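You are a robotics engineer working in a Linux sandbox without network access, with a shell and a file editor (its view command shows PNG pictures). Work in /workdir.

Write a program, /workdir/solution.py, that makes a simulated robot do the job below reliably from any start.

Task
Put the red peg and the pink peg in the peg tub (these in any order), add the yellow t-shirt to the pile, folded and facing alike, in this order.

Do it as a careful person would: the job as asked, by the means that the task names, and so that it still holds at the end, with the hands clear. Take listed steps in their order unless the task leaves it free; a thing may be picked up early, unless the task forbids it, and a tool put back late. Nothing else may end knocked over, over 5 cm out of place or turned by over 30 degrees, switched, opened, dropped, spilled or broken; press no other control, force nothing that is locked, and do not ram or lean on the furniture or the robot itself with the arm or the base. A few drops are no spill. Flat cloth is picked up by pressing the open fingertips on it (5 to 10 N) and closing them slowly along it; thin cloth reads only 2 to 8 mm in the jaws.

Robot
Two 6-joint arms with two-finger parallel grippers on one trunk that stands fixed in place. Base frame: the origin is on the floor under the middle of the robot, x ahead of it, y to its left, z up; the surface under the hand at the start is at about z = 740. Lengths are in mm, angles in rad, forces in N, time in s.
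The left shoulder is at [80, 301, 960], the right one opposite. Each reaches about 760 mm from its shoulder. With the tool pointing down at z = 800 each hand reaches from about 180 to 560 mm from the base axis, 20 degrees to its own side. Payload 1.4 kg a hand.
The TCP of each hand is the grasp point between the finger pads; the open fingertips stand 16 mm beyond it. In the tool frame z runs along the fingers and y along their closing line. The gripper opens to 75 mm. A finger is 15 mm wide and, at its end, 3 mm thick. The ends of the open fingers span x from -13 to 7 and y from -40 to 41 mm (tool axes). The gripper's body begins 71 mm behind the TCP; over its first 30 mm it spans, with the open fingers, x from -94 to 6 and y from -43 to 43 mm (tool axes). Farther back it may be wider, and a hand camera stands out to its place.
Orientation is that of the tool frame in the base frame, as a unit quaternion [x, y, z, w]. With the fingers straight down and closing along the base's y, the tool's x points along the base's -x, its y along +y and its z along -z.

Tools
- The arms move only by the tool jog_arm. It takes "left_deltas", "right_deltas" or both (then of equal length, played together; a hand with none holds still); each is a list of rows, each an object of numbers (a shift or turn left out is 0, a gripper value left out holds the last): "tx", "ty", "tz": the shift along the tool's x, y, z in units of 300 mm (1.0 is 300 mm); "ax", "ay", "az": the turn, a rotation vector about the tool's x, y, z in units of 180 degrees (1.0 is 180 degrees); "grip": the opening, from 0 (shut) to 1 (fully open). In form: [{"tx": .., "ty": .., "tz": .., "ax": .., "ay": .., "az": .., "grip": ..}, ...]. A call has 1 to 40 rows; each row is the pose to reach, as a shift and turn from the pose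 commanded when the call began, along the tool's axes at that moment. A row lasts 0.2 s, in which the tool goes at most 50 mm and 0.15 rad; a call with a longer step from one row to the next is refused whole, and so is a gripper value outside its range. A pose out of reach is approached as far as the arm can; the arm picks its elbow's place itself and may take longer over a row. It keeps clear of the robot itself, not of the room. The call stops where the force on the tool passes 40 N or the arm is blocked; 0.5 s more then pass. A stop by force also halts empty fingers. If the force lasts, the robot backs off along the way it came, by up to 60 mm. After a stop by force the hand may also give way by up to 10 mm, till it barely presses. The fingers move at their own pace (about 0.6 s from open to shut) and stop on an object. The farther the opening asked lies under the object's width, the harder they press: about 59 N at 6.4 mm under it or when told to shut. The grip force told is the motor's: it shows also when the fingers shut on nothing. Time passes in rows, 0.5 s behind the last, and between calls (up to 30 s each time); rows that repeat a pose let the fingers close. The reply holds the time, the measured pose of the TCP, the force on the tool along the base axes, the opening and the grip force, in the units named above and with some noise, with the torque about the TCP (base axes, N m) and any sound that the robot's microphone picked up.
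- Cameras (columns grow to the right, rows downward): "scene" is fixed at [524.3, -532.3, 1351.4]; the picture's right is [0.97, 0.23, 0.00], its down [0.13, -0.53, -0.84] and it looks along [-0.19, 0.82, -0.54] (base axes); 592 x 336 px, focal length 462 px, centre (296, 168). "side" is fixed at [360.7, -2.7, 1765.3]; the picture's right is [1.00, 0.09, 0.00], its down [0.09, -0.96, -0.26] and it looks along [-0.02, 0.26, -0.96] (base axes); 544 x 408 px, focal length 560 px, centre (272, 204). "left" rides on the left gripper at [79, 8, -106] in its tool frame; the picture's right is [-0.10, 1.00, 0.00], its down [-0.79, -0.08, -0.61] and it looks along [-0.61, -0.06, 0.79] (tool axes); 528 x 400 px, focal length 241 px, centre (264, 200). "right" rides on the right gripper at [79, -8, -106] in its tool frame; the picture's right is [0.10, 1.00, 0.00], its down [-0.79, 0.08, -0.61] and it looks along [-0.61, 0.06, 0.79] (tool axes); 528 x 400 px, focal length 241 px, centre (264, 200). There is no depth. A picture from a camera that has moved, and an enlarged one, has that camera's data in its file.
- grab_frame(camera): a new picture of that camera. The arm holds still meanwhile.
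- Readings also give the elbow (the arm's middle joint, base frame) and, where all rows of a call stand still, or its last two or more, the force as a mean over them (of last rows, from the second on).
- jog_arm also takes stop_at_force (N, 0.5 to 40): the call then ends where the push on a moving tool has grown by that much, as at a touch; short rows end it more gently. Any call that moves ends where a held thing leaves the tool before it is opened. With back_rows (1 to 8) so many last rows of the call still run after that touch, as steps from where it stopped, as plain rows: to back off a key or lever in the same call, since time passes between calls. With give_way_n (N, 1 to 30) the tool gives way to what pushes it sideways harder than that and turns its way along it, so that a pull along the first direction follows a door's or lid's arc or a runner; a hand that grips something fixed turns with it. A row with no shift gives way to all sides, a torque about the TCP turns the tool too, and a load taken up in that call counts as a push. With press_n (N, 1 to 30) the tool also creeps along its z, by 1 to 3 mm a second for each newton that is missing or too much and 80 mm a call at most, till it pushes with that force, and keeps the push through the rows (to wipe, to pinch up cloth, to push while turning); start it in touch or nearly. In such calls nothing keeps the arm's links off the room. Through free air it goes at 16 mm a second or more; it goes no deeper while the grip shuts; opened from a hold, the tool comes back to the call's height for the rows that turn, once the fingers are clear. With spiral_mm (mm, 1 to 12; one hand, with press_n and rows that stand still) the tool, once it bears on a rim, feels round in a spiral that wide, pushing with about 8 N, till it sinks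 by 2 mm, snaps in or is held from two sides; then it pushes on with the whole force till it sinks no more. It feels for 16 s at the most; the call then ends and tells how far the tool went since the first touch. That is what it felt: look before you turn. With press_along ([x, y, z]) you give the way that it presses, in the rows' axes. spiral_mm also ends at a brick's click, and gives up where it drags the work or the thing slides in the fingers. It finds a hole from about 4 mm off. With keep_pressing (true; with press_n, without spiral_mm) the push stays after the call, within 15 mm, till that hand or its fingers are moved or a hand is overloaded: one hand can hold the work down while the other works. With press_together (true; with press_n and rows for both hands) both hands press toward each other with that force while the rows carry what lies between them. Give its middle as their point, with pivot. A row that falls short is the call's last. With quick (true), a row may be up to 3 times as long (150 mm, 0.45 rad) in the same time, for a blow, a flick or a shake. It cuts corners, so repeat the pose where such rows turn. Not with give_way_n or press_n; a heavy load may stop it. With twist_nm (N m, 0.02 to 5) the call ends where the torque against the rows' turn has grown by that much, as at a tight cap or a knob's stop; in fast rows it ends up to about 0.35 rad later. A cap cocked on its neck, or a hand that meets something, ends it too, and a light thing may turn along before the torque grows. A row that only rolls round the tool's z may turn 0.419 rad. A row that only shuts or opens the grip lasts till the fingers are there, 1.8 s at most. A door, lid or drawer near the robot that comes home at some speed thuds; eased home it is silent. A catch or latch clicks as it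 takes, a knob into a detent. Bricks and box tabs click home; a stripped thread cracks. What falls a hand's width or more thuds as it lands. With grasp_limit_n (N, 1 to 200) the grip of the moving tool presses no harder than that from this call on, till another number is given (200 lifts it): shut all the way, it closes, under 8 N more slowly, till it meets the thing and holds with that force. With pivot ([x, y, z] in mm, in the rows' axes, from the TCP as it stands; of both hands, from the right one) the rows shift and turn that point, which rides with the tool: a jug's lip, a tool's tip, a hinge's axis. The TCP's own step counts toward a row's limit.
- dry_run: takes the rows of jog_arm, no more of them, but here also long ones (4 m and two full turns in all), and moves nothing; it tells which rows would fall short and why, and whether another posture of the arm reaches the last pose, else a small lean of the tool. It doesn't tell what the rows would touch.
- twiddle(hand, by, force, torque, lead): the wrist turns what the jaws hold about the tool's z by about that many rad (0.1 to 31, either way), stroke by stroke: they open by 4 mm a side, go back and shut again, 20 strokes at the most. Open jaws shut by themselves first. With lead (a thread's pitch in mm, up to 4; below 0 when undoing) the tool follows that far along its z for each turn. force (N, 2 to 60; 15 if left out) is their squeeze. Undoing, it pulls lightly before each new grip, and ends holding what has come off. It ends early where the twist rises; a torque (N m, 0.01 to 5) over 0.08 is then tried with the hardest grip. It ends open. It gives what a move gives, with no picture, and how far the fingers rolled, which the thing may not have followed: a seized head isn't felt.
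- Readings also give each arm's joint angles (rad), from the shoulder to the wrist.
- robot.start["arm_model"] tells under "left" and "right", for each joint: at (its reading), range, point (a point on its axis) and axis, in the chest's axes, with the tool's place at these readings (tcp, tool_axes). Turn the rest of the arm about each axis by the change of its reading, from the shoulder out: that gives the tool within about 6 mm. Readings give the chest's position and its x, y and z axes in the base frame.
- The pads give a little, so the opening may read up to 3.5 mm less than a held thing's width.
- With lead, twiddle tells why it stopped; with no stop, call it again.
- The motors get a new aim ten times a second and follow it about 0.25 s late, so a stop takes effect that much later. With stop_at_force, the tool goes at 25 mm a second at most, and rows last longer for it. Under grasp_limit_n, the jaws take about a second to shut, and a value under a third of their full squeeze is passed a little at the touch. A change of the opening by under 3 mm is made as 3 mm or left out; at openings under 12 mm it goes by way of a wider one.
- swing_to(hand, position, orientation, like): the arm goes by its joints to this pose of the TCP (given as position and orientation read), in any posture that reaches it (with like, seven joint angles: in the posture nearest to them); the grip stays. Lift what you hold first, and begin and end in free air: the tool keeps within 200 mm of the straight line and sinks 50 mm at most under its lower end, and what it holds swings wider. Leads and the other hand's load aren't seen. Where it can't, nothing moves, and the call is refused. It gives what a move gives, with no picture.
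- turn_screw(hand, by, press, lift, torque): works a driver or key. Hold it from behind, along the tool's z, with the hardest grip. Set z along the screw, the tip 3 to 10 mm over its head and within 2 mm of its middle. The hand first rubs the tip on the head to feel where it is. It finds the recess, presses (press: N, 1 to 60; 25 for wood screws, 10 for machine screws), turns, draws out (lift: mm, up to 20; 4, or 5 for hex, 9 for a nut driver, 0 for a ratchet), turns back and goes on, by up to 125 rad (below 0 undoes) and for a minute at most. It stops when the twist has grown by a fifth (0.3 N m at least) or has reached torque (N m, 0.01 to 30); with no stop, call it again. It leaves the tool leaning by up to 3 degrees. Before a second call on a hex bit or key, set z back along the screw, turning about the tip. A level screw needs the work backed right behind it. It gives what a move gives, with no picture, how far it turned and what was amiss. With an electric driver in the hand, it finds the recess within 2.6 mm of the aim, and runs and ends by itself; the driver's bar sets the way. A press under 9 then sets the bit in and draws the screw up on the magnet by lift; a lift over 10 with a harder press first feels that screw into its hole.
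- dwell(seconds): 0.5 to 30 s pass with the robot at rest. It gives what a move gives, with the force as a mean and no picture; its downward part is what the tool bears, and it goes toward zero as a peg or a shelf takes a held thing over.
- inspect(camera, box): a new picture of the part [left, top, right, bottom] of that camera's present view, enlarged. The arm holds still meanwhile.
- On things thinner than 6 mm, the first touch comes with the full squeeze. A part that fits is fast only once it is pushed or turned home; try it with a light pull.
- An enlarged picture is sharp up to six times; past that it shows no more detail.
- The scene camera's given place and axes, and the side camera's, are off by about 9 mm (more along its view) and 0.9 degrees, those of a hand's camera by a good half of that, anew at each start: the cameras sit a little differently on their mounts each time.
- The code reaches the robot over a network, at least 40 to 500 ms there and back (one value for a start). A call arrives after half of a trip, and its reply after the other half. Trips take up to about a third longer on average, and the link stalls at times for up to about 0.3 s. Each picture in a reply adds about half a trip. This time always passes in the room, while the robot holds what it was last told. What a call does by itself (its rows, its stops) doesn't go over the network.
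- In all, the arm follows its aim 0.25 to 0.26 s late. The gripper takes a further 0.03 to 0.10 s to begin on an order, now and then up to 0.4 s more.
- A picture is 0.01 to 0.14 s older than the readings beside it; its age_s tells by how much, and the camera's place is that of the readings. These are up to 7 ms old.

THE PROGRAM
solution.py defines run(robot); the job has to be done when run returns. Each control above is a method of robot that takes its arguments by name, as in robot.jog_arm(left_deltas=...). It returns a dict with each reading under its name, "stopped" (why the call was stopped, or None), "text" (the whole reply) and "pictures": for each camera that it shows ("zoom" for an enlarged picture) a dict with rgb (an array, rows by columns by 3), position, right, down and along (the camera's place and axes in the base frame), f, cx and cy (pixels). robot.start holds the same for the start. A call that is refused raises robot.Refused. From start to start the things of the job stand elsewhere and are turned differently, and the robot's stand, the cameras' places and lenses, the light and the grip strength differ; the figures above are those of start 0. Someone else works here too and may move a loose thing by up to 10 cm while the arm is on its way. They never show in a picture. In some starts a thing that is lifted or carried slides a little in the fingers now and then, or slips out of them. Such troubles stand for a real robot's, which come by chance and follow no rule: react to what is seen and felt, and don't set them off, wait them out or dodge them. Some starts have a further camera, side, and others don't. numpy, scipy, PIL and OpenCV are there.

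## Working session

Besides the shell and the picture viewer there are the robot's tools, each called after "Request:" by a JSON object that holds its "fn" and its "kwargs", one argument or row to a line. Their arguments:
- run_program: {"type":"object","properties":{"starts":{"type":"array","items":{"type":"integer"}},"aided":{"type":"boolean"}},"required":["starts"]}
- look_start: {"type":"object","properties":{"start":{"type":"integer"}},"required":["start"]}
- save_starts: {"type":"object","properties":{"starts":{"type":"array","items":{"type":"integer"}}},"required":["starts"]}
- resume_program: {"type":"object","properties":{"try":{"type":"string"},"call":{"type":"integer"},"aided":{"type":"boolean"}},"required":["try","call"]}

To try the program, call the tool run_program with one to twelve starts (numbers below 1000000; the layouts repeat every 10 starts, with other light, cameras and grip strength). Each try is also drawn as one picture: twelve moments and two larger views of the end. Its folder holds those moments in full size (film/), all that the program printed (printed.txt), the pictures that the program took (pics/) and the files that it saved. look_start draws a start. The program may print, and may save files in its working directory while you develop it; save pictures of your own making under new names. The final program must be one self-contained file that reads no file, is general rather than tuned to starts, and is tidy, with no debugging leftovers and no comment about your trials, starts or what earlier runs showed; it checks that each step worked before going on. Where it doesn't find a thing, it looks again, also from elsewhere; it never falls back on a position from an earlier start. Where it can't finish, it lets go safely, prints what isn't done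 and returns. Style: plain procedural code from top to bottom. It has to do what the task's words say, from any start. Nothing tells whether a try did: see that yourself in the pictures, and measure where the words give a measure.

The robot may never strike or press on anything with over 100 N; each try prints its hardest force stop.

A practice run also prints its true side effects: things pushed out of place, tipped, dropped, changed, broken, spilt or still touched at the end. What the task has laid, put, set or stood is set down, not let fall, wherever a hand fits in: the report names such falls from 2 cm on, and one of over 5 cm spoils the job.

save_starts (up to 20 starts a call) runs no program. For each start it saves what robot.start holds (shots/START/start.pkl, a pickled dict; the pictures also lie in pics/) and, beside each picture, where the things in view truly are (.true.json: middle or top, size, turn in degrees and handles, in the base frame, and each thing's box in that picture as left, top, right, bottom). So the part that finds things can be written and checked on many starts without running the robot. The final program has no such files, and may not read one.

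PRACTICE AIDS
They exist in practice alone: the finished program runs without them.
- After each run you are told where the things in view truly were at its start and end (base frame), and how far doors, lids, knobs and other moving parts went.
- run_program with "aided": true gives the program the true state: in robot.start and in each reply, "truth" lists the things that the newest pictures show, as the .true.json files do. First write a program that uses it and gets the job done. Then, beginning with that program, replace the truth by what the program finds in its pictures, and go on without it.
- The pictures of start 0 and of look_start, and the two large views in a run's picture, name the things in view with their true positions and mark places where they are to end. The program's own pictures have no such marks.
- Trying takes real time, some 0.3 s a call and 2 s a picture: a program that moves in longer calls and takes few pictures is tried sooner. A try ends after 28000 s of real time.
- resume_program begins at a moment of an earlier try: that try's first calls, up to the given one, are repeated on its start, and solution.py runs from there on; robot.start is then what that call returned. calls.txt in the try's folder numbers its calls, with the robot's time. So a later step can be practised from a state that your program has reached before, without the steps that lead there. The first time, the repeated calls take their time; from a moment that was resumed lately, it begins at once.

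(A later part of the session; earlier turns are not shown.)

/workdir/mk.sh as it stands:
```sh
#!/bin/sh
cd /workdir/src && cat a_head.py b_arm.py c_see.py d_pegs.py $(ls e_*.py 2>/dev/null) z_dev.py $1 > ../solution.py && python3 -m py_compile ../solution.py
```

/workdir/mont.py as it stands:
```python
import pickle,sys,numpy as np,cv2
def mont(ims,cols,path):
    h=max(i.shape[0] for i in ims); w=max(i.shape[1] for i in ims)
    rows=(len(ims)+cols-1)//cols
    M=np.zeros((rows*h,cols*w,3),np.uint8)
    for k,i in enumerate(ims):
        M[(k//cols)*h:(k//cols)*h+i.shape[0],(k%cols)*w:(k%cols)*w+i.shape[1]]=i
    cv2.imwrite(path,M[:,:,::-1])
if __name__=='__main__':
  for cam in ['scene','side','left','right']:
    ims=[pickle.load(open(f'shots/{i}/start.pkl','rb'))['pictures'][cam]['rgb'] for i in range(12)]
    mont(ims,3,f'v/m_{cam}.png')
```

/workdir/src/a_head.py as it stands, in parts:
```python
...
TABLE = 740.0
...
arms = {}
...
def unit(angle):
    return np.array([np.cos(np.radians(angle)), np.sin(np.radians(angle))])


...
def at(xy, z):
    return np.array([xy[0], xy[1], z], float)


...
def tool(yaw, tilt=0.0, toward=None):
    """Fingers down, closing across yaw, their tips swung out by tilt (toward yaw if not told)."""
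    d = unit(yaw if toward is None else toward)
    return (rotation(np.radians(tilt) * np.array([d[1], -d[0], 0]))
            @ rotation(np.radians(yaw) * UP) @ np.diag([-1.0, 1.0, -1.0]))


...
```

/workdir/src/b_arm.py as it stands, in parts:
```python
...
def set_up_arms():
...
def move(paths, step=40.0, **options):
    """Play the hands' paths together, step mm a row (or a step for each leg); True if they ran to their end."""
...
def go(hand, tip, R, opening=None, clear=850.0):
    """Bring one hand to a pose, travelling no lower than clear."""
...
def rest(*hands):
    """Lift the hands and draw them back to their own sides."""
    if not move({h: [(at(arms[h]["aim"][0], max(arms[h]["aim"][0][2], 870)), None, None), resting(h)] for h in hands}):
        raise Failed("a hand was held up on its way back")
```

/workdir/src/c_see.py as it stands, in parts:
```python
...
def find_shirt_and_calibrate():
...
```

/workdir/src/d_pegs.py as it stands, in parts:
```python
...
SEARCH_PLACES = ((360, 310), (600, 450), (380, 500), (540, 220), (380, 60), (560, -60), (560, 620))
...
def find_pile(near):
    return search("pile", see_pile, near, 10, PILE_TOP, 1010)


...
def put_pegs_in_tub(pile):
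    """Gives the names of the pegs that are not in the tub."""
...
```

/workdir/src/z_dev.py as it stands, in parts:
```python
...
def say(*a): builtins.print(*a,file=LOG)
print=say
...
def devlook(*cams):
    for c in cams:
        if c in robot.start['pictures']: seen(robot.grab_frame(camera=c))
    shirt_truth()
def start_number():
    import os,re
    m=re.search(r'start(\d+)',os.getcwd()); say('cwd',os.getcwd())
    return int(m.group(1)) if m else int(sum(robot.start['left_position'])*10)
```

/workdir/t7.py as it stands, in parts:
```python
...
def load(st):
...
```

View /workdir/v/p.png

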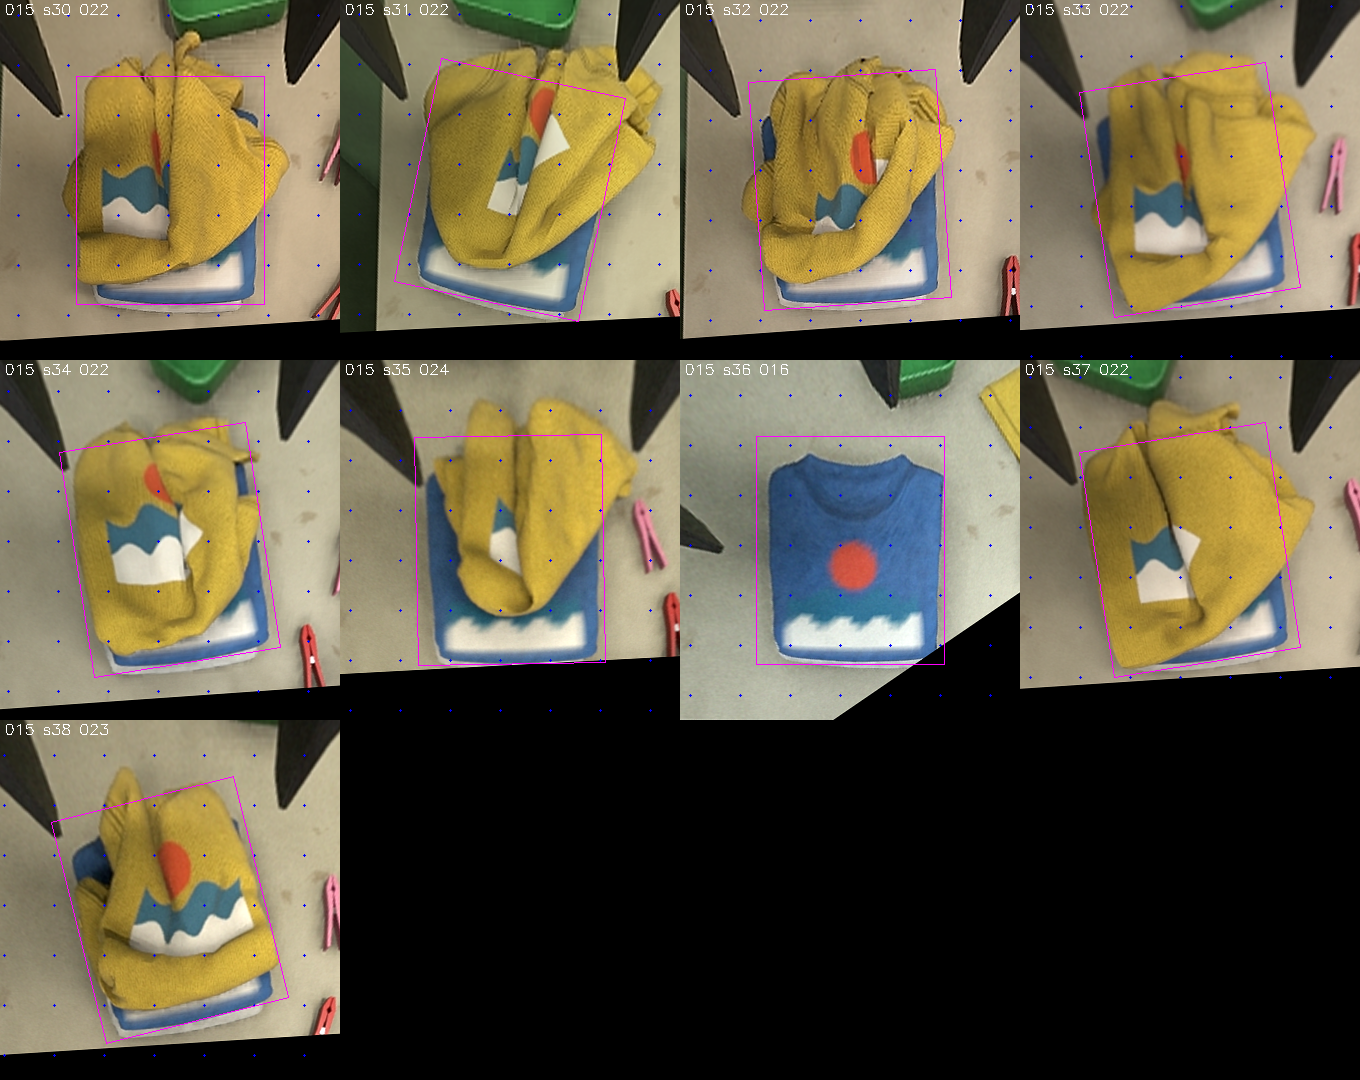

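```bash
cd /workdir && ls runs/015_start3[1478]/pics/ | grep -E "scene.png|side.png|:" | tr '\n' ' '; python3 - <<'E'
import glob,cv2,numpy as np
from mont import mont
ims=[]
for s in (31,34,37,38):
    fs=sorted(glob.glob(f'runs/015_start{s}/pics/1*_scene.png'))
    for f in fs[:4]:
        im=cv2.imread(f)[:,:,::-1]; im=cv2.resize(im[20:260,80:380],None,fx=1.5,fy=1.5,interpolation=cv2.INTER_CUBIC); ims.append(im)
mont(ims,4,'v/p.png')
E
```

```text
runs/015_start31/pics/: 000_scene.png 000_side.png 124_scene.png 125_side.png 127_scene.png 128_side.png 130_scene.png 131_side.png 137_scene.png 138_side.png runs/015_start34/pics/: 000_scene.png 000_side.png 117_scene.png 118_side.png 120_scene.png 121_side.png 123_scene.png 124_side.png 130_scene.png 131_side.png runs/015_start37/pics/: 000_scene.png 000_side.png 113_scene.png 114_side.png 116_scene.png 117_side.png 119_scene.png 120_side.png 126_scene.png 127_side.png runs/015_start38/pics/: 000_scene.png 000_side.png 114_scene.png 115_side.png 117_scene.png 118_side.png 120_scene.png 121_side.png 127_scene.png 128_side.png 
```

View /workdir/v/p.png

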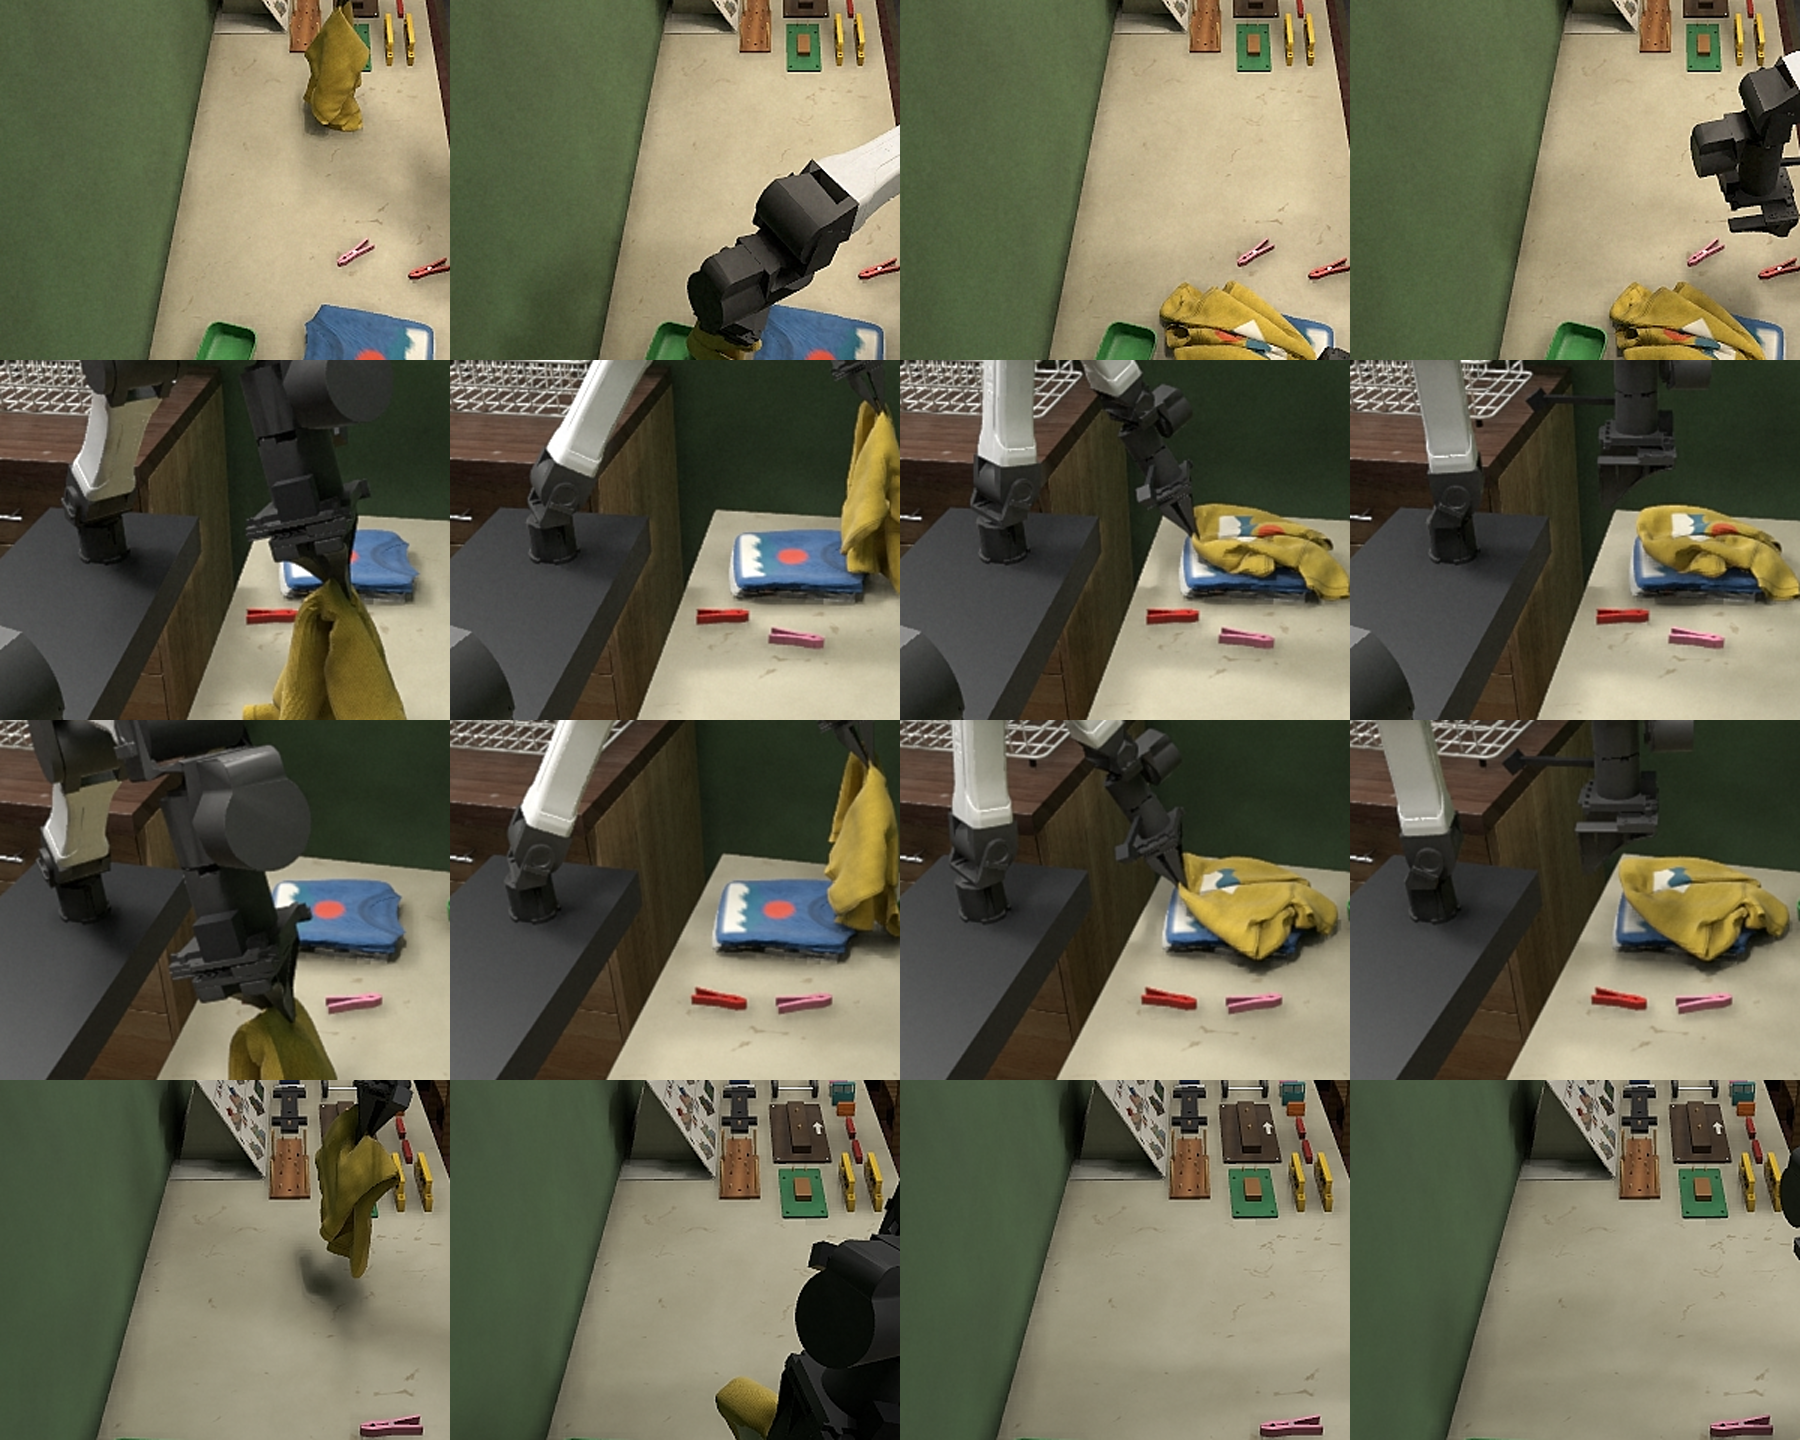

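```bash
cd /workdir && python3 - <<'E'
import json,glob,pickle,numpy as np
np.set_printoptions(suppress=True,precision=1,linewidth=200)
for f in sorted(glob.glob('shots/0/pics/*true.json'))[:4]:
    d=json.load(open(f))
    d=d if isinstance(d,list) else d.get('things',d)
    for t in d:
        if any(k in t['name'] for k in('pile','shirt','tub')): print(f[-22:],t)
s=pickle.load(open('shots/0/start.pkl','rb'))
m=s['arm_model']['right']
for k,v in m.items(): print(k,np.array(v))
print(s.keys())
for i in range(10):
    got={}
    for f in sorted(glob.glob(f'shots/{i}/pics/*true.json')):
        d=json.load(open(f)); d=d if isinstance(d,list) else d.get('things',d)
        for t in d: got[t['name']]=t
    print(i,[(n,np.round(t.get('middle',t.get('top'))).tolist(),t.get('turn')) for n,t in got.items() if any(k in n for k in('pile','tub','peg'))])
E
```

```text
ics/000_left.true.json {'name': 'peg tub', 'centre': [622.0, 402.0, 757.0], 'size': [140.0, 90.0, 35.0], 'yaw': -75.0, 'tilt': 0, 'foot_top_z': [740.0, 775.0], 'box': [288, 221, 337, 271]}
ics/000_left.true.json {'name': 'yellow t-shirt', 'centre': [491.0, 50.0, 742.0], 'corners': [[259.0, -117.0, 742.0], [606.0, -203.0, 743.0], [606.0, 302.0, 743.0], [260.0, 216.0, 742.0]], 'top_z': 748.0, 'own_corners': [[259.0, -117.0, 742.0], [260.0, 216.0, 742.0], [606.0, 302.0, 743.0], [606.0, -203.0, 743.0]], 'lies_open': 1.0, 'neck': [694.0, 50.0, 742.0], 'box': [0, 25, 276, 277]}
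ics/000_left.true.json {'name': 'folded blue t-shirt', 'centre': [376.0, 452.0, 771.0], 'size': [189.0, 229.0, 21.0], 'yaw': -88.0, 'tilt': 0, 'foot_top_z': [761.0, 782.0], 'box': [292, 0, 489, 186]}
ics/000_left.true.json {'name': 'folded white t-shirt', 'centre': [374.0, 456.0, 750.0], 'size': [189.0, 229.0, 21.0], 'yaw': -91.0, 'tilt': 0, 'foot_top_z': [738.0, 762.0], 'box': [299, 0, 322, 11]}
cs/000_right.true.json {'name': 'peg tub', 'centre': [622.0, 402.0, 757.0], 'size': [140.0, 90.0, 35.0], 'yaw': -75.0, 'tilt': 0, 'foot_top_z': [740.0, 775.0], 'box': [426, 266, 494, 305]}
cs/000_right.true.json {'name': 'yellow t-shirt', 'centre': [491.0, 50.0, 742.0], 'corners': [[259.0, -117.0, 742.0], [606.0, -203.0, 743.0], [606.0, 302.0, 743.0], [260.0, 216.0, 742.0]], 'top_z': 748.0, 'own_corners': [[259.0, -117.0, 742.0], [260.0, 216.0, 742.0], [606.0, 302.0, 743.0], [606.0, -203.0, 743.0]], 'lies_open': 1.0, 'neck': [694.0, 50.0, 742.0], 'box': [174, 71, 453, 295]}
cs/000_right.true.json {'name': 'folded blue t-shirt', 'centre': [376.0, 452.0, 771.0], 'size': [189.0, 229.0, 21.0], 'yaw': -88.0, 'tilt': 0, 'foot_top_z': [761.0, 782.0], 'box': [476, 183, 528, 248]}
cs/000_right.true.json {'name': 'folded white t-shirt', 'centre': [374.0, 456.0, 750.0], 'size': [189.0, 229.0, 21.0], 'yaw': -91.0, 'tilt': 0, 'foot_top_z': [738.0, 762.0], 'box': [472, 167, 528, 228]}
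cs/000_scene.true.json {'name': 'peg tub', 'centre': [622.0, 402.0, 757.0], 'size': [140.0, 90.0, 35.0], 'yaw': -75.0, 'tilt': 0, 'foot_top_z': [740.0, 775.0], 'box': [414, 152, 466, 196]}
cs/000_scene.true.json {'name': 'yellow t-shirt', 'centre': [491.0, 50.0, 742.0], 'corners': [[259.0, -117.0, 742.0], [606.0, -203.0, 743.0], [606.0, 302.0, 743.0], [260.0, 216.0, 742.0]], 'top_z': 748.0, 'own_corners': [[259.0, -117.0, 742.0], [260.0, 216.0, 742.0], [606.0, 302.0, 743.0], [606.0, -203.0, 743.0]], 'lies_open': 1.0, 'neck': [694.0, 50.0, 742.0], 'box': [204, 200, 497, 336]}
cs/000_scene.true.json {'name': 'folded blue t-shirt', 'centre': [376.0, 452.0, 771.0], 'size': [189.0, 229.0, 21.0], 'yaw': -88.0, 'tilt': 0, 'foot_top_z': [761.0, 782.0], 'box': [288, 124, 382, 172]}
cs/000_scene.true.json {'name': 'folded white t-shirt', 'centre': [374.0, 456.0, 750.0], 'size': [189.0, 229.0, 21.0], 'yaw': -91.0, 'tilt': 0, 'foot_top_z': [738.0, 762.0], 'box': [286, 145, 380, 179]}
ics/000_side.true.json {'name': 'peg tub', 'centre': [622.0, 402.0, 757.0], 'size': [140.0, 90.0, 35.0], 'yaw': -75.0, 'tilt': 0, 'foot_top_z': [740.0, 775.0], 'box': [397, 115, 458, 190]}
ics/000_side.true.json {'name': 'yellow t-shirt', 'centre': [491.0, 50.0, 742.0], 'corners': [[259.0, -117.0, 742.0], [606.0, -203.0, 743.0], [606.0, 302.0, 743.0], [260.0, 216.0, 742.0]], 'top_z': 748.0, 'own_corners': [[259.0, -117.0, 742.0], [260.0, 216.0, 742.0], [606.0, 302.0, 743.0], [606.0, -203.0, 743.0]], 'lies_open': 1.0, 'neck': [694.0, 50.0, 742.0], 'box': [220, 201, 470, 408]}
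ics/000_side.true.json {'name': 'folded blue t-shirt', 'centre': [376.0, 452.0, 771.0], 'size': [189.0, 229.0, 21.0], 'yaw': -88.0, 'tilt': 0, 'foot_top_z': [761.0, 782.0], 'box': [241, 89, 357, 165]}
ics/000_side.true.json {'name': 'folded white t-shirt', 'centre': [374.0, 456.0, 750.0], 'size': [189.0, 229.0, 21.0], 'yaw': -91.0, 'tilt': 0, 'foot_top_z': [738.0, 762.0], 'box': [238, 88, 339, 168]}
at [0.9 0.5 0.  1.4 1.3 1.6 0.8]
range [[-2.6  3. ]
 [-1.5  2.1]
 [ 0.   0. ]
 [ 0.   3.1]
 [-1.5  1.5]
 [ 0.   3.1]
 [-2.1  2.1]]
point [[  60.  -300.   -40.9]
 [  73.  -284.8    0. ]
 [  73.  -284.8    0. ]
 [ 149.2 -196.3  236.8]
 [ 313.8   -5.2  232.2]
 [ 340.2   25.5  158.7]
 [ 314.8   -4.2  122.9]]
axis [[ 0.   0.   1. ]
 [-0.8  0.7  0. ]
 [ 0.   0.   0. ]
 [-0.8  0.7  0. ]
 [-0.8  0.7  0. ]
 [-0.7 -0.8 -0. ]
 [ 0.   0.  -1. ]]
slides [False False False False False False False]
tcp [272.4  -4.   -8.6]
tool_axes [[-1. -0. -0.]
 [-0.  1.  0.]
 [ 0.  0. -1.]]
dict_keys(['stopped', 'text', 'time', 'left_position', 'left_orientation', 'left_force', 'left_torque', 'left_grip_width', 'left_finger_force', 'left_joint angles', 'left_elbow', 'right_position', 'right_orientation', 'right_force', 'right_torque', 'right_grip_width', 'right_finger_force', 'right_joint angles', 'right_elbow', 'chest position', 'chest axes', 'pictures', 'arm_model'])AttributeError: 'NoneType' object has no attribute 'rint'

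The above exception was the direct cause of the following exception:

Traceback (most recent call last):
  File "<stdin>", line 17, in <module>
TypeError: loop of ufunc does not support argument 0 of type NoneType which has no callable rint method
```

```bash
cd /workdir && tail -n 60 runs/015_start34/log.txt | cut -c1-260; cat runs/015_start34/printed.txt | tail -5; ls runs
```

```text
  go:325 t=88.0 r=298 |l [410  78 999] e[-3 -3 -1] F[-7  6 -3] w74.7 
  view017_left
   truth [[260, -30, 758], [249, 167, 742], [599, 243, 742], [580, 33, 761]] [676.0, -13.0, 742.0] 765.0
goal [245   0   0] frame [247.1   4.5  -0.5] 1.0 fold [ -94.  -96. -100. -102. -102. -102. -102. -100. -100. -100.  -98.]
  rest:336 t=93.1 r=304 |l [270 359 931] e[ 0 -1  1] F[3 0 3] w74.7 
  fold_side:872 t=96.5 r=309 |l [584 247 825] e[-1 -3 -2] F[-16   2  -2] w30.0 |r [256 158 822] e[-3 -3 -5] F[ -5 -10  -1] w32.4 
  press_down:792 t=98.2 r=311 |l [584 247 756] e[-1 -3 -2] F[0 0 3] w30.0 |r [256 158 754] e[-3 -2 -4] F[0 0 2] w32.4 
  settle:313 t=99.2 r=312 |r [260 163 759] e[1 3 1] F[-1 -2 -4] w32.4 
  settle:313 t=100.1 r=314 |l [586 251 757] e[ 1  1 -1] F[ 4 -1 -3] w30.0 |r [258 159 758] e[-1 -1  0] F[ 2  6 -3] w32.4 
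  press_down:794 t=101.5 r=328 |l [584 251 741] e[-2  1  0] F[-5  1 10] w30.0 |r [258 162 741] e[-1  1  0] F[ 0  1 11] w32.4 
  pinch:812 t=103.3 r=358 |l [584 241 742] e[1 6 1] F[4 2 7] w2.7 |r [268 159 741] e[-5  7  0] F[2 9 3] w2.7 
holds {'left': array([332.30308753, 234.43314233]), 'right': array([ 23.70380925, 149.14686615])} [2.7, 2.7]
clear True
  fold_side:891 t=109.6 r=429 |l [577 -39 755] e[-2  0 -5] F[-15  10   2] w2.4 |r [273  48 767] e[ 2 -1  1] F[ 3  8 -4] w2.7 
laid [2.4, 2.7]
  fold_side:902 t=113.6 r=474 |l [567   1 843] e[2 0 3] F[14 -9 -1] w23.4 |r [277 -43 846] e[7 3 6] F[ 3  6 -1] w23.7 
  rest:336 t=117.2 r=477 |l [271 359 930] e[ 1 -1  0] F[6 0 2] w23.4 |r [ 272 -359  929] e[ 2  1 -1] F[-6  2 -3] w23.7 
  go:325 t=120.8 r=481 |l [415  82 999] e[ 0 -1 -1] F[-8  7 -5] w75.0 
  view018_left
strip [245.6   1.    0.2] edges [86. 90. 92. 92. 94. 94. 94. 96. 96. 96. 94.] [-92. -94. -96. -96. -96. -96. -96. -94. -96. -94. -92.]
   truth [[259, -27, 759], [260, 30, 769], [584, -54, 757], [579, 27, 757]] [674.0, -1.0, 742.0] 776.0
  rest:336 t=125.9 r=487 |l [270 360 930] e[0 0 0] F[3 0 3] w75.0 
  fold_in_half:925 t=129.7 r=491 |l [257  66 848] e[-2  0 -2] F[-4  5  0] w38.1 |r [257 -66 848] e[-1 -3 -2] F[-5 -4 -1] w37.5 
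  press_down:792 t=131.3 r=496 |l [255  66 758] e[-4  1 -1] F[1 0 4] w38.1 |r [256 -67 757] e[-2 -3 -2] F[0 0 5] w37.5 
  settle:313 t=132.3 r=508 |l [264  60 762] e[ 5 -5  3] F[-3  1  0] w38.1 |r [262 -62 760] e[4 2 1] F[-3 -2  0] w37.5 
  settle:313 t=133.3 r=515 |l [257  67 759] e[-2  1  0] F[ 3 -2 -1] w38.1 |r [256 -66 757] e[-2 -3 -2] F[ 3  1 -1] w37.5 
  press_down:794 t=134.7 r=531 |l [260  64 744] e[ 1 -1  2] F[-2  1 14] w37.8 |r [257 -66 740] e[-1 -2 -2] F[ 1 -1 11] w37.5 
  pinch:812 t=136.3 r=553 |l [273  60 745] e[-5 -6  3] F[-7  3 12] w4.2 |r [272 -64 740] e[-5 -1 -2] F[-7 -3  7] w2.4 
holds {'left': array([33.39288043, 63.37945397]), 'right': array([ 30.26923749, -66.78457485])} [4.2, 2.4]
  fold_in_half:931 t=139.2 r=586 |l [279  57 956] e[ 2 -7  4] F[ 2  1 -4] w4.2 |r [281 -61 957] e[3 4 5] F[ 0  0 -5] w2.4 
  view019_left
  view020_right
length 436.8959920534328 neck 324.5 held 31.83105896439342
clear True
  fold_in_half:945 t=146.0 r=673 |l [491  69 763] e[-7  4 -5] F[-8  6  3] w4.2 |r [491 -69 762] e[-8 -4 -6] F[-9 -6  3] w2.4 
laid [4.2, 2.4]
  fold_in_half:954 t=148.8 r=698 |l [466 139 849] e[0 0 5] F[ 6 -4 -1] w26.1 |r [ 470 -141  852] e[ 3 -2  8] F[ 6  4 -1] w26.4 
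  rest:336 t=152.3 r=702 |l [271 360 930] e[1 1 0] F[-7 -2 -4] w26.1 |r [ 269 -361  930] e[-1 -1  0] F[-6  3 -4] w26.4 
  go:325 t=155.9 r=705 |l [404  72 998] e[-2 -2 -2] F[-9  7 -7] w74.7 
  view021_left
bundle [337.6   3.8  -0.7] length 251.0 edges [98. 96. 96. 96. 96. 94. 94.] [-96. -94. -94. -90. -94. -98. -94.]
   truth [[512, -43, 757], [507, 9, 757], [488, -53, 755], [483, 29, 755]] [571.0, -4.0, 742.0] 783.0
  go:325 t=158.8 r=709 |l [351   4 842] e[-4  1 -8] F[-7 11 -1] w49.5 
  press_down:792 t=160.4 r=713 |l [351   1 759] e[-3 -3 -2] F[ 0 -1  4] w49.5 
  settle:313 t=161.4 r=720 |l [354   3 759] e[-1 -1 -2] F[ 5 -7 -3] w49.5 
  press_down:794 t=162.8 r=730 |l [353   2 747] e[-1 -1  3] F[ 0 -3 11] w49.5 
  pinch:812 t=164.4 r=746 |l [373   2 748] e[-6 -2  4] F[-9  5  8] w4.5 
hanging 199.97806668464239 4.5
  lay_on_pile:985 t=167.8 r=780 |l [ 430    0 1017] e[ 2 -1  0] F[-10   9  -7] w4.2 
   truth [[440, -102, 892], [461, 30, 811], [344, 29, 741], [454, 2, 852]] [433.0, -46.0, 785.0] 1051.0
  lay_on_pile:996 t=175.4 r=919 |l [ 520  510 1008] e[-4  0 -9] F[-11  -7  -5] w3.9 
   truth [[490, 551, 857], [466, 457, 802], [579, 436, 741], [489, 491, 845]] [519.0, 492.0, 781.0] 1031.0
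  lay_on_pile:1002 t=180.7 r=978 |l [312 473 803] e[ 0 -2 -1] F[2 0 5] w3.9 
   truth [[418, 541, 783], [450, 452, 783], [572, 434, 741], [442, 500, 782]] [518.0, 488.0, 779.0] 836.0
  lay_on_pile:1006 t=183.3 r=1010 |l [271 471 875] e[3 3 3] F[ 0  0 -4] w44.7 
  go:325 t=186.6 r=1013 |l [ 315  460 1011] e[2 0 1] F[-6 -3 -5] w74.7 
  view022_left
  rest:336 t=189.4 r=1017 |l [266 358 930] e[-4 -2  0] F[6 3 1] w74.7 
   truth [[418, 541, 783], [450, 452, 783], [572, 434, 741], [442, 500, 782]] [519.0, 488.0, 778.0] 834.0
{'name': 'yellow t-shirt', 'centre': [421.0, 490.0, 799.0], 'corners': [[326.0, 438.0, 806.0], [571.0, 422.0, 751.0], [518.0, 575.0, 767.0], [300.0, 546.0, 820.0]], 'top_z': 834.0, 'own_corners': [[418.0, 541.0, 783.0], [450.0, 452.0, 783.0], [572.0, 434.0, 74
002_start7
003_start0
004_start0
005_start10
006_start10
007_start10
008_start0
008_start10
008_start12
008_start19
008_start2
008_start9
009_start1
009_start10
009_start11
009_start12
009_start16
009_start3
009_start7
009_start8
010_start0
010_start3
010_start4
010_start7
011_start21
011_start22
011_start24
011_start26
011_start28
011_start29
012_start0
012_start22
012_start26
013_start0
013_start22
013_start26
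014_start20
014_start21
014_start22
014_start23
014_start24
014_start25
014_start26
014_start27
014_start28
014_start29
015_start30
015_start31
015_start32
015_start33
015_start34
015_start35
015_start36
015_start37
015_start38
```

```bash
cd /workdir && python3 - <<'E'
import json,glob,pickle,numpy as np
for i in range(10):
    got={}
    for j in (i,i+10):
      for f in sorted(glob.glob(f'shots/{j}/pics/*true.json')):
        d=json.load(open(f)); d=d if isinstance(d,list) else d.get('things',d)
        for t in d: got[t['name']]=t
    print(i,[(n.replace('folded ','').replace(' t-shirt',''),[int(a) for a in t['centre']],t.get('yaw'),t.get('foot_top_z') if 'folded' in n else '') for n,t in got.items() if any(k in n for k in('folded','tub','peg','yellow t'))])
    if i in(0,1,2): print('    others',[(n,[int(a) for a in t.get('centre',[0])]) for n,t in got.items() if not any(k in n for k in('folded','tub','peg','yellow t'))])
E
grep -h "folded" runs/014_start2*/printed.txt | head; ls runs/014_start20; cat runs/015_start34/calls.txt | tail -5
```

```text
0 [('red peg', [286, 262, 748], -32.0, ''), ('peg tub', [622, 402, 757], -75.0, ''), ('pink peg', [454, 266, 748], -16.0, ''), ('yellow', [491, 50, 742], None, ''), ('blue', [376, 452, 771], -88.0, [761.0, 782.0]), ('white', [374, 456, 750], -91.0, [738.0, 762.0])]
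    others [('side panel', [337, -345, 768]), ('green roof', [425, -341, 750])]
1 [('red peg', [249, 363, 748], 19.0, ''), ('peg tub', [612, 552, 757], 76.0, ''), ('pink peg', [387, 326, 748], 36.0, ''), ('yellow', [441, 100, 742], None, ''), ('blue', [378, 548, 771], -101.0, [761.0, 782.0]), ('white', [376, 548, 750], -104.0, [738.0, 762.0])]
    others [('side panel', [235, -295, 768]), ('green roof', [375, -291, 750])]
2 [('red peg', [305, 283, 748], 0.0, ''), ('peg tub', [717, 515, 757], -89.0, ''), ('pink peg', [313, 244, 748], -3.0, ''), ('yellow', [491, 50, 742], None, ''), ('blue', [401, 462, 771], -86.0, [761.0, 782.0]), ('white', [402, 468, 750], -89.0, [738.0, 762.0])]
    others [('side panel', [337, -345, 768]), ('green roof', [425, -341, 750])]
3 [('red peg', [311, 307, 748], 2.0, ''), ('peg tub', [645, 447, 757], 120.0, ''), ('pink peg', [416, 334, 748], -7.0, ''), ('yellow', [491, 100, 742], None, ''), ('blue', [384, 492, 771], -82.0, [761.0, 782.0]), ('white', [384, 500, 750], -84.0, [738.0, 762.0])]
4 [('red peg', [295, 331, 748], 8.0, ''), ('peg tub', [663, 443, 757], 142.0, ''), ('pink peg', [411, 287, 748], -7.0, ''), ('yellow', [491, 100, 742], None, ''), ('blue', [403, 481, 771], -81.0, [761.0, 782.0]), ('white', [403, 489, 750], -84.0, [738.0, 762.0])]
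5 [('red peg', [303, 308, 748], 7.0, ''), ('peg tub', [664, 557, 757], -90.0, ''), ('pink peg', [409, 339, 748], 17.0, ''), ('yellow', [491, 100, 742], None, ''), ('blue', [373, 487, 771], -89.0, [761.0, 782.0]), ('white', [371, 490, 750], -91.0, [738.0, 762.0])]
6 [('red peg', [276, 341, 748], -11.0, ''), ('peg tub', [609, 493, 757], -164.0, ''), ('pink peg', [375, 341, 748], 0.0, ''), ('yellow', [441, 150, 742], None, ''), ('blue', [351, 541, 771], -90.0, [761.0, 782.0]), ('white', [349, 543, 750], -93.0, [738.0, 762.0])]
7 [('red peg', [326, 288, 748], -3.0, ''), ('peg tub', [620, 589, 757], 71.0, ''), ('pink peg', [446, 307, 748], 21.0, ''), ('yellow', [491, 100, 742], None, ''), ('blue', [386, 492, 771], -81.0, [761.0, 782.0]), ('white', [385, 501, 750], -83.0, [738.0, 762.0])]
8 [('red peg', [283, 376, 748], -16.0, ''), ('peg tub', [704, 443, 757], -6.0, ''), ('pink peg', [418, 365, 748], 5.0, ''), ('yellow', [491, 150, 742], None, ''), ('blue', [397, 542, 771], -76.0, [761.0, 782.0]), ('white', [396, 551, 750], -78.0, [738.0, 762.0])]
9 [('red peg', [277, 243, 748], -9.0, ''), ('peg tub', [656, 547, 757], 112.0, ''), ('pink peg', [338, 290, 748], 0.0, ''), ('yellow', [491, 50, 742], None, ''), ('blue', [391, 433, 771], -82.0, [761.0, 782.0]), ('white', [391, 441, 750], -85.0, [738.0, 762.0])]
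calls.txt
film
film.png
log.txt
pics
printed.txt
solution.py
view001_scene.pkl
view002_right.pkl
view003_left.pkl
view004_side.pkl
view005_left.pkl
view006_left.pkl
view007_left.pkl
view008_left.pkl
view009_left.pkl
view010_right.pkl
view011_right.pkl
view012_right.pkl
view013_right.pkl
view014_right.pkl
view015_left.pkl
view016_left.pkl
view017_left.pkl
view018_scene.pkl
view019_left.pkl
view020_left.pkl
view021_left.pkl
view022_left.pkl
view023_left.pkl
view024_left.pkl
view025_left.pkl
view026_left.pkl
view027_left.pkl
view028_left.pkl
view029_left.pkl
view030_left.pkl
103 187.6 s dwell
104 187.7 s grab_frame
105 189.4 s jog_arm
106 189.5 s grab_frame
107 189.6 s grab_frame
```

View /workdir/runs/015_start34/film.png

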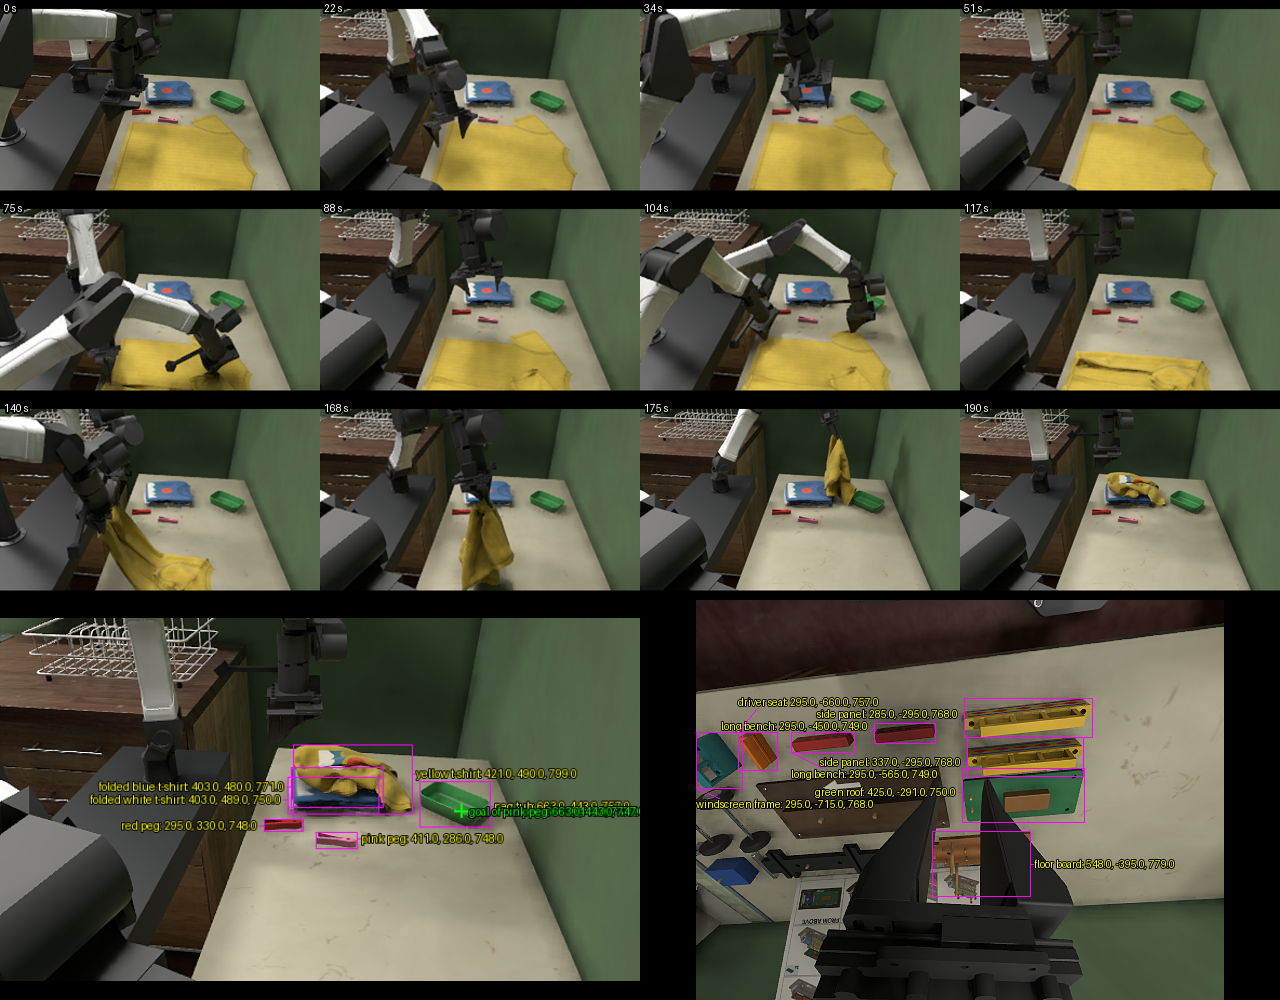

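```bash
cd /workdir && cat > src/x4.py <<'E'
def pile_truth():
    devlook('scene','side')
    say('   piles',[(t['centre'],t['yaw'],t['tilt']) for n,t in TRUTH.items() if 'folded' in n])
def main():
    set_up_arms()
    n=start_number()
    frame=find_shirt_and_calibrate()
    pile=find_pile(np.array(SEARCH_PLACES[2],float))[1]; say('pile',pile.round())
    say('left',put_pegs_in_tub(pile))
    pile=find_pile(pile)[1]; say('pile',pile.round()); pile_truth()
    d=unit(pile[2]+90)
    for s,yaw,tilt in ((1,pile[2]+90,0),(-1,pile[2]+90,-14)):
        p=pile[:2]+d*s*(94+30)
        R=tool(yaw,tilt)
        go('left',at(p,830),R,75.0)
        move({'left':[(at(p,TABLE+25),R,None),(at(p,TABLE+8),R,None)]},step=(20,8))
        for k in range(1,5):
            if not move({'left':[(at(p-d*s*(10+k*25),TABLE+8),R,None)]},step=6,stop_at_force=30): break
        pile_truth()
        tip=arms['left']['aim'][0]
        move({'left':[(tip+at(d*s*15,0),None,None),(tip+at(d*s*15,100),None,None)]},step=20)
        pile=find_pile(pile)[1]; say('pile',pile.round()); pile_truth()
    rest('left')
E
./mk.sh x4.py
```

```text
(no output)
```

Request:
{"fn": "run_program", "kwargs": {
  "starts": [21,23,26,29],
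  "aided": true
}}

```text
start 21: the program ran to its end; ended at 126 s after 91 calls; force stops 0; side effects: none; picture: runs/016_start21/film.png
truly, at the start (base frame, mm): red peg middle [249.0, 363.0, 748.0], turned 19.0 degrees; peg tub middle [612.0, 552.0, 757.0], turned 76.0 degrees; pink peg middle [387.0, 326.0, 748.0], turned 36.0 degrees; yellow t-shirt middle [441.0, 100.0, 742.0], its own corners (two of the hem, then the upper outer ends) [[209.0, -67.0, 742.0], [210.0, 266.0, 742.0], [556.0, 352.0, 743.0], [556.0, -153.0, 743.0]], the middle of its top edge [644.0, 100.0, 742.0], 100% lying open; folded blue t-shirt middle [378.0, 548.0, 771.0], turned -101.0 degrees; folded white t-shirt middle [376.0, 548.0, 750.0], turned -104.0 degrees; side panel middle [287.0, -295.0, 768.0], turned -90.0 degrees; side panel middle [235.0, -295.0, 768.0], turned -90.0 degrees; green roof middle [375.0, -291.0, 750.0], turned -90.0 degrees
truly, at the end (base frame, mm): red peg middle [637.0, 547.0, 752.0], turned 78.0 degrees; peg tub middle [612.0, 552.0, 757.0], turned 78.0 degrees; pink peg middle [603.0, 552.0, 752.0], turned 73.0 degrees; yellow t-shirt middle [441.0, 100.0, 742.0], its own corners (two of the hem, then the upper outer ends) [[209.0, -67.0, 742.0], [210.0, 266.0, 742.0], [556.0, 352.0, 743.0], [556.0, -153.0, 743.0]], the middle of its top edge [644.0, 100.0, 742.0], 100% lying open; side panel middle [287.0, -295.0, 768.0], turned -90.0 degrees; side panel middle [235.0, -295.0, 768.0], turned -90.0 degrees; long bench middle [245.0, -450.0, 749.0], turned -90.0 degrees; green roof middle [375.0, -291.0, 750.0], turned -90.0 degrees; folded blue t-shirt middle [378.0, 548.0, 771.0], turned -101.0 degrees; long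 bench middle [245.0, -565.0, 749.0], turned -90.0 degrees; folded white t-shirt middle [376.0, 548.0, 750.0], turned -104.0 degrees; floor board middle [498.0, -395.0, 779.0], turned -90.0 degrees; driver seat middle [245.0, -660.0, 757.0], turned -90.0 degrees; windscreen frame middle [245.0, -715.0, 768.0], turned -90.0 degrees; leaflet middle [643.0, -560.0, 873.0], turned -90.0 degrees

start 23: the program ran to its end; ended at 175 s after 118 calls; force stops 0; side effects: none; picture: runs/016_start23/film.png
truly, at the start (base frame, mm): red peg middle [311.0, 307.0, 748.0], turned 2.0 degrees; peg tub middle [645.0, 447.0, 757.0], turned 120.0 degrees; pink peg middle [416.0, 334.0, 748.0], turned -7.0 degrees; yellow t-shirt middle [491.0, 100.0, 742.0], its own corners (two of the hem, then the upper outer ends) [[259.0, -67.0, 742.0], [260.0, 266.0, 742.0], [606.0, 352.0, 743.0], [606.0, -153.0, 743.0]], the middle of its top edge [694.0, 100.0, 742.0], 100% lying open; folded blue t-shirt middle [384.0, 492.0, 771.0], turned -82.0 degrees; folded white t-shirt middle [384.0, 500.0, 750.0], turned -84.0 degrees; side panel middle [285.0, -295.0, 768.0], turned -90.0 degrees; side panel middle [337.0, -295.0, 768.0], turned -90.0 degrees; green roof middle [425.0, -291.0, 750.0], turned -90.0 degrees
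truly, at the end (base frame, mm): red peg middle [661.0, 462.0, 752.0], turned 121.0 degrees; peg tub middle [645.0, 447.0, 757.0], turned 121.0 degrees; pink peg middle [640.0, 445.0, 752.0], turned 122.0 degrees; yellow t-shirt middle [491.0, 100.0, 742.0], its own corners (two of the hem, then the upper outer ends) [[259.0, -67.0, 742.0], [260.0, 266.0, 742.0], [606.0, 352.0, 743.0], [606.0, -153.0, 743.0]], the middle of its top edge [694.0, 100.0, 742.0], 100% lying open; side panel middle [285.0, -295.0, 768.0], turned -90.0 degrees; side panel middle [337.0, -295.0, 768.0], turned -90.0 degrees; long bench middle [295.0, -450.0, 749.0], turned -90.0 degrees; folded blue t-shirt middle [388.0, 509.0, 771.0], turned -81.0 degrees; folded white t-shirt middle [387.0, 515.0, 750.0], turned -84.0 degrees; green roof middle [425.0, -291.0, 750.0], turned -90.0 degrees; long bench middle [295.0, -565.0, 749.0], turned -90.0 degrees; floor board middle [548.0, -395.0, 779.0], turned -90.0 degrees; driver seat middle [295.0, -660.0, 757.0], turned -90.0 degrees; windscreen frame middle [295.0, -715.0, 768.0], turned -90.0 degrees

start 26: the program ran to its end; ended at 180 s after 126 calls; force stops 0; side effects: none; picture: runs/016_start26/film.png
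truly, at the start (base frame, mm): red peg middle [276.0, 341.0, 748.0], turned -11.0 degrees; peg tub middle [609.0, 493.0, 757.0], turned -164.0 degrees; pink peg middle [375.0, 341.0, 748.0], turned 0.0 degrees; yellow t-shirt middle [441.0, 150.0, 742.0], its own corners (two of the hem, then the upper outer ends) [[210.0, -17.0, 742.0], [210.0, 316.0, 742.0], [556.0, 402.0, 743.0], [556.0, -103.0, 743.0]], the middle of its top edge [644.0, 150.0, 742.0], 100% lying open; folded blue t-shirt middle [351.0, 541.0, 771.0], turned -90.0 degrees; folded white t-shirt middle [349.0, 543.0, 750.0], turned -93.0 degrees; side panel middle [287.0, -245.0, 768.0], turned -90.0 degrees; side panel middle [235.0, -245.0, 768.0], turned -90.0 degrees; green roof middle [375.0, -241.0, 750.0], turned -90.0 degrees
truly, at the end (base frame, mm): red peg middle [598.0, 514.0, 752.0], turned 20.0 degrees; peg tub middle [616.0, 494.0, 757.0], turned -164.0 degrees; pink peg middle [611.0, 489.0, 752.0], turned 17.0 degrees; yellow t-shirt middle [441.0, 150.0, 742.0], its own corners (two of the hem, then the upper outer ends) [[210.0, -17.0, 742.0], [210.0, 316.0, 742.0], [556.0, 402.0, 743.0], [556.0, -103.0, 743.0]], the middle of its top edge [644.0, 150.0, 742.0], 100% lying open; long bench middle [245.0, -400.0, 749.0], turned -90.0 degrees; side panel middle [287.0, -245.0, 768.0], turned -90.0 degrees; side panel middle [235.0, -245.0, 768.0], turned -90.0 degrees; long bench middle [245.0, -515.0, 749.0], turned -90.0 degrees; green roof middle [375.0, -241.0, 750.0], turned -90.0 degrees; folded white t-shirt middle [353.0, 535.0, 750.0], turned -93.0 degrees; folded blue t-shirt middle [356.0, 559.0, 771.0], turned -90.0 degrees; floor board middle [498.0, -345.0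, 779.0], turned -90.0 degrees; driver seat middle [245.0, -610.0, 757.0], turned -90.0 degrees; windscreen frame middle [245.0, -665.0, 768.0], turned -90.0 degrees; leaflet middle [643.0, -510.0, 873.0], turned -90.0 degrees

start 29: the program ran to its end; ended at 101 s after 73 calls; force stops 0; side effects: none; picture: runs/016_start29/film.png
truly, at the start (base frame, mm): red peg middle [277.0, 243.0, 748.0], turned -9.0 degrees; peg tub middle [656.0, 547.0, 757.0], turned 112.0 degrees; pink peg middle [338.0, 290.0, 748.0], turned 0.0 degrees; yellow t-shirt middle [491.0, 50.0, 742.0], its own corners (two of the hem, then the upper outer ends) [[259.0, -117.0, 742.0], [260.0, 216.0, 742.0], [606.0, 302.0, 743.0], [606.0, -203.0, 743.0]], the middle of its top edge [694.0, 50.0, 742.0], 100% lying open; folded blue t-shirt middle [391.0, 433.0, 771.0], turned -82.0 degrees; folded white t-shirt middle [391.0, 441.0, 750.0], turned -85.0 degrees; side panel middle [285.0, -345.0, 768.0], turned -90.0 degrees; side panel middle [337.0, -345.0, 768.0], turned -90.0 degrees
truly, at the end (base frame, mm): red peg middle [277.0, 243.0, 748.0], turned -9.0 degrees; peg tub middle [656.0, 547.0, 757.0], turned 112.0 degrees; pink peg middle [338.0, 290.0, 748.0], turned 0.0 degrees; yellow t-shirt middle [491.0, 50.0, 742.0], its own corners (two of the hem, then the upper outer ends) [[259.0, -117.0, 742.0], [260.0, 216.0, 742.0], [606.0, 302.0, 743.0], [606.0, -203.0, 743.0]], the middle of its top edge [694.0, 50.0, 742.0], 100% lying open; side panel middle [285.0, -345.0, 768.0], turned -90.0 degrees; side panel middle [337.0, -345.0, 768.0], turned -90.0 degrees; long bench middle [295.0, -500.0, 749.0], turned -90.0 degrees; folded blue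 t-shirt middle [391.0, 433.0, 771.0], turned -82.0 degrees; green roof middle [425.0, -341.0, 750.0], turned -90.0 degrees; folded white t-shirt middle [391.0, 441.0, 750.0], turned -85.0 degrees; long bench middle [295.0, -615.0, 749.0], turned -90.0 degrees; floor board middle [548.0, -445.0, 779.0], turned -90.0 degrees; driver seat middle [295.0, -710.0, 757.0], turned -90.0 degrees
```

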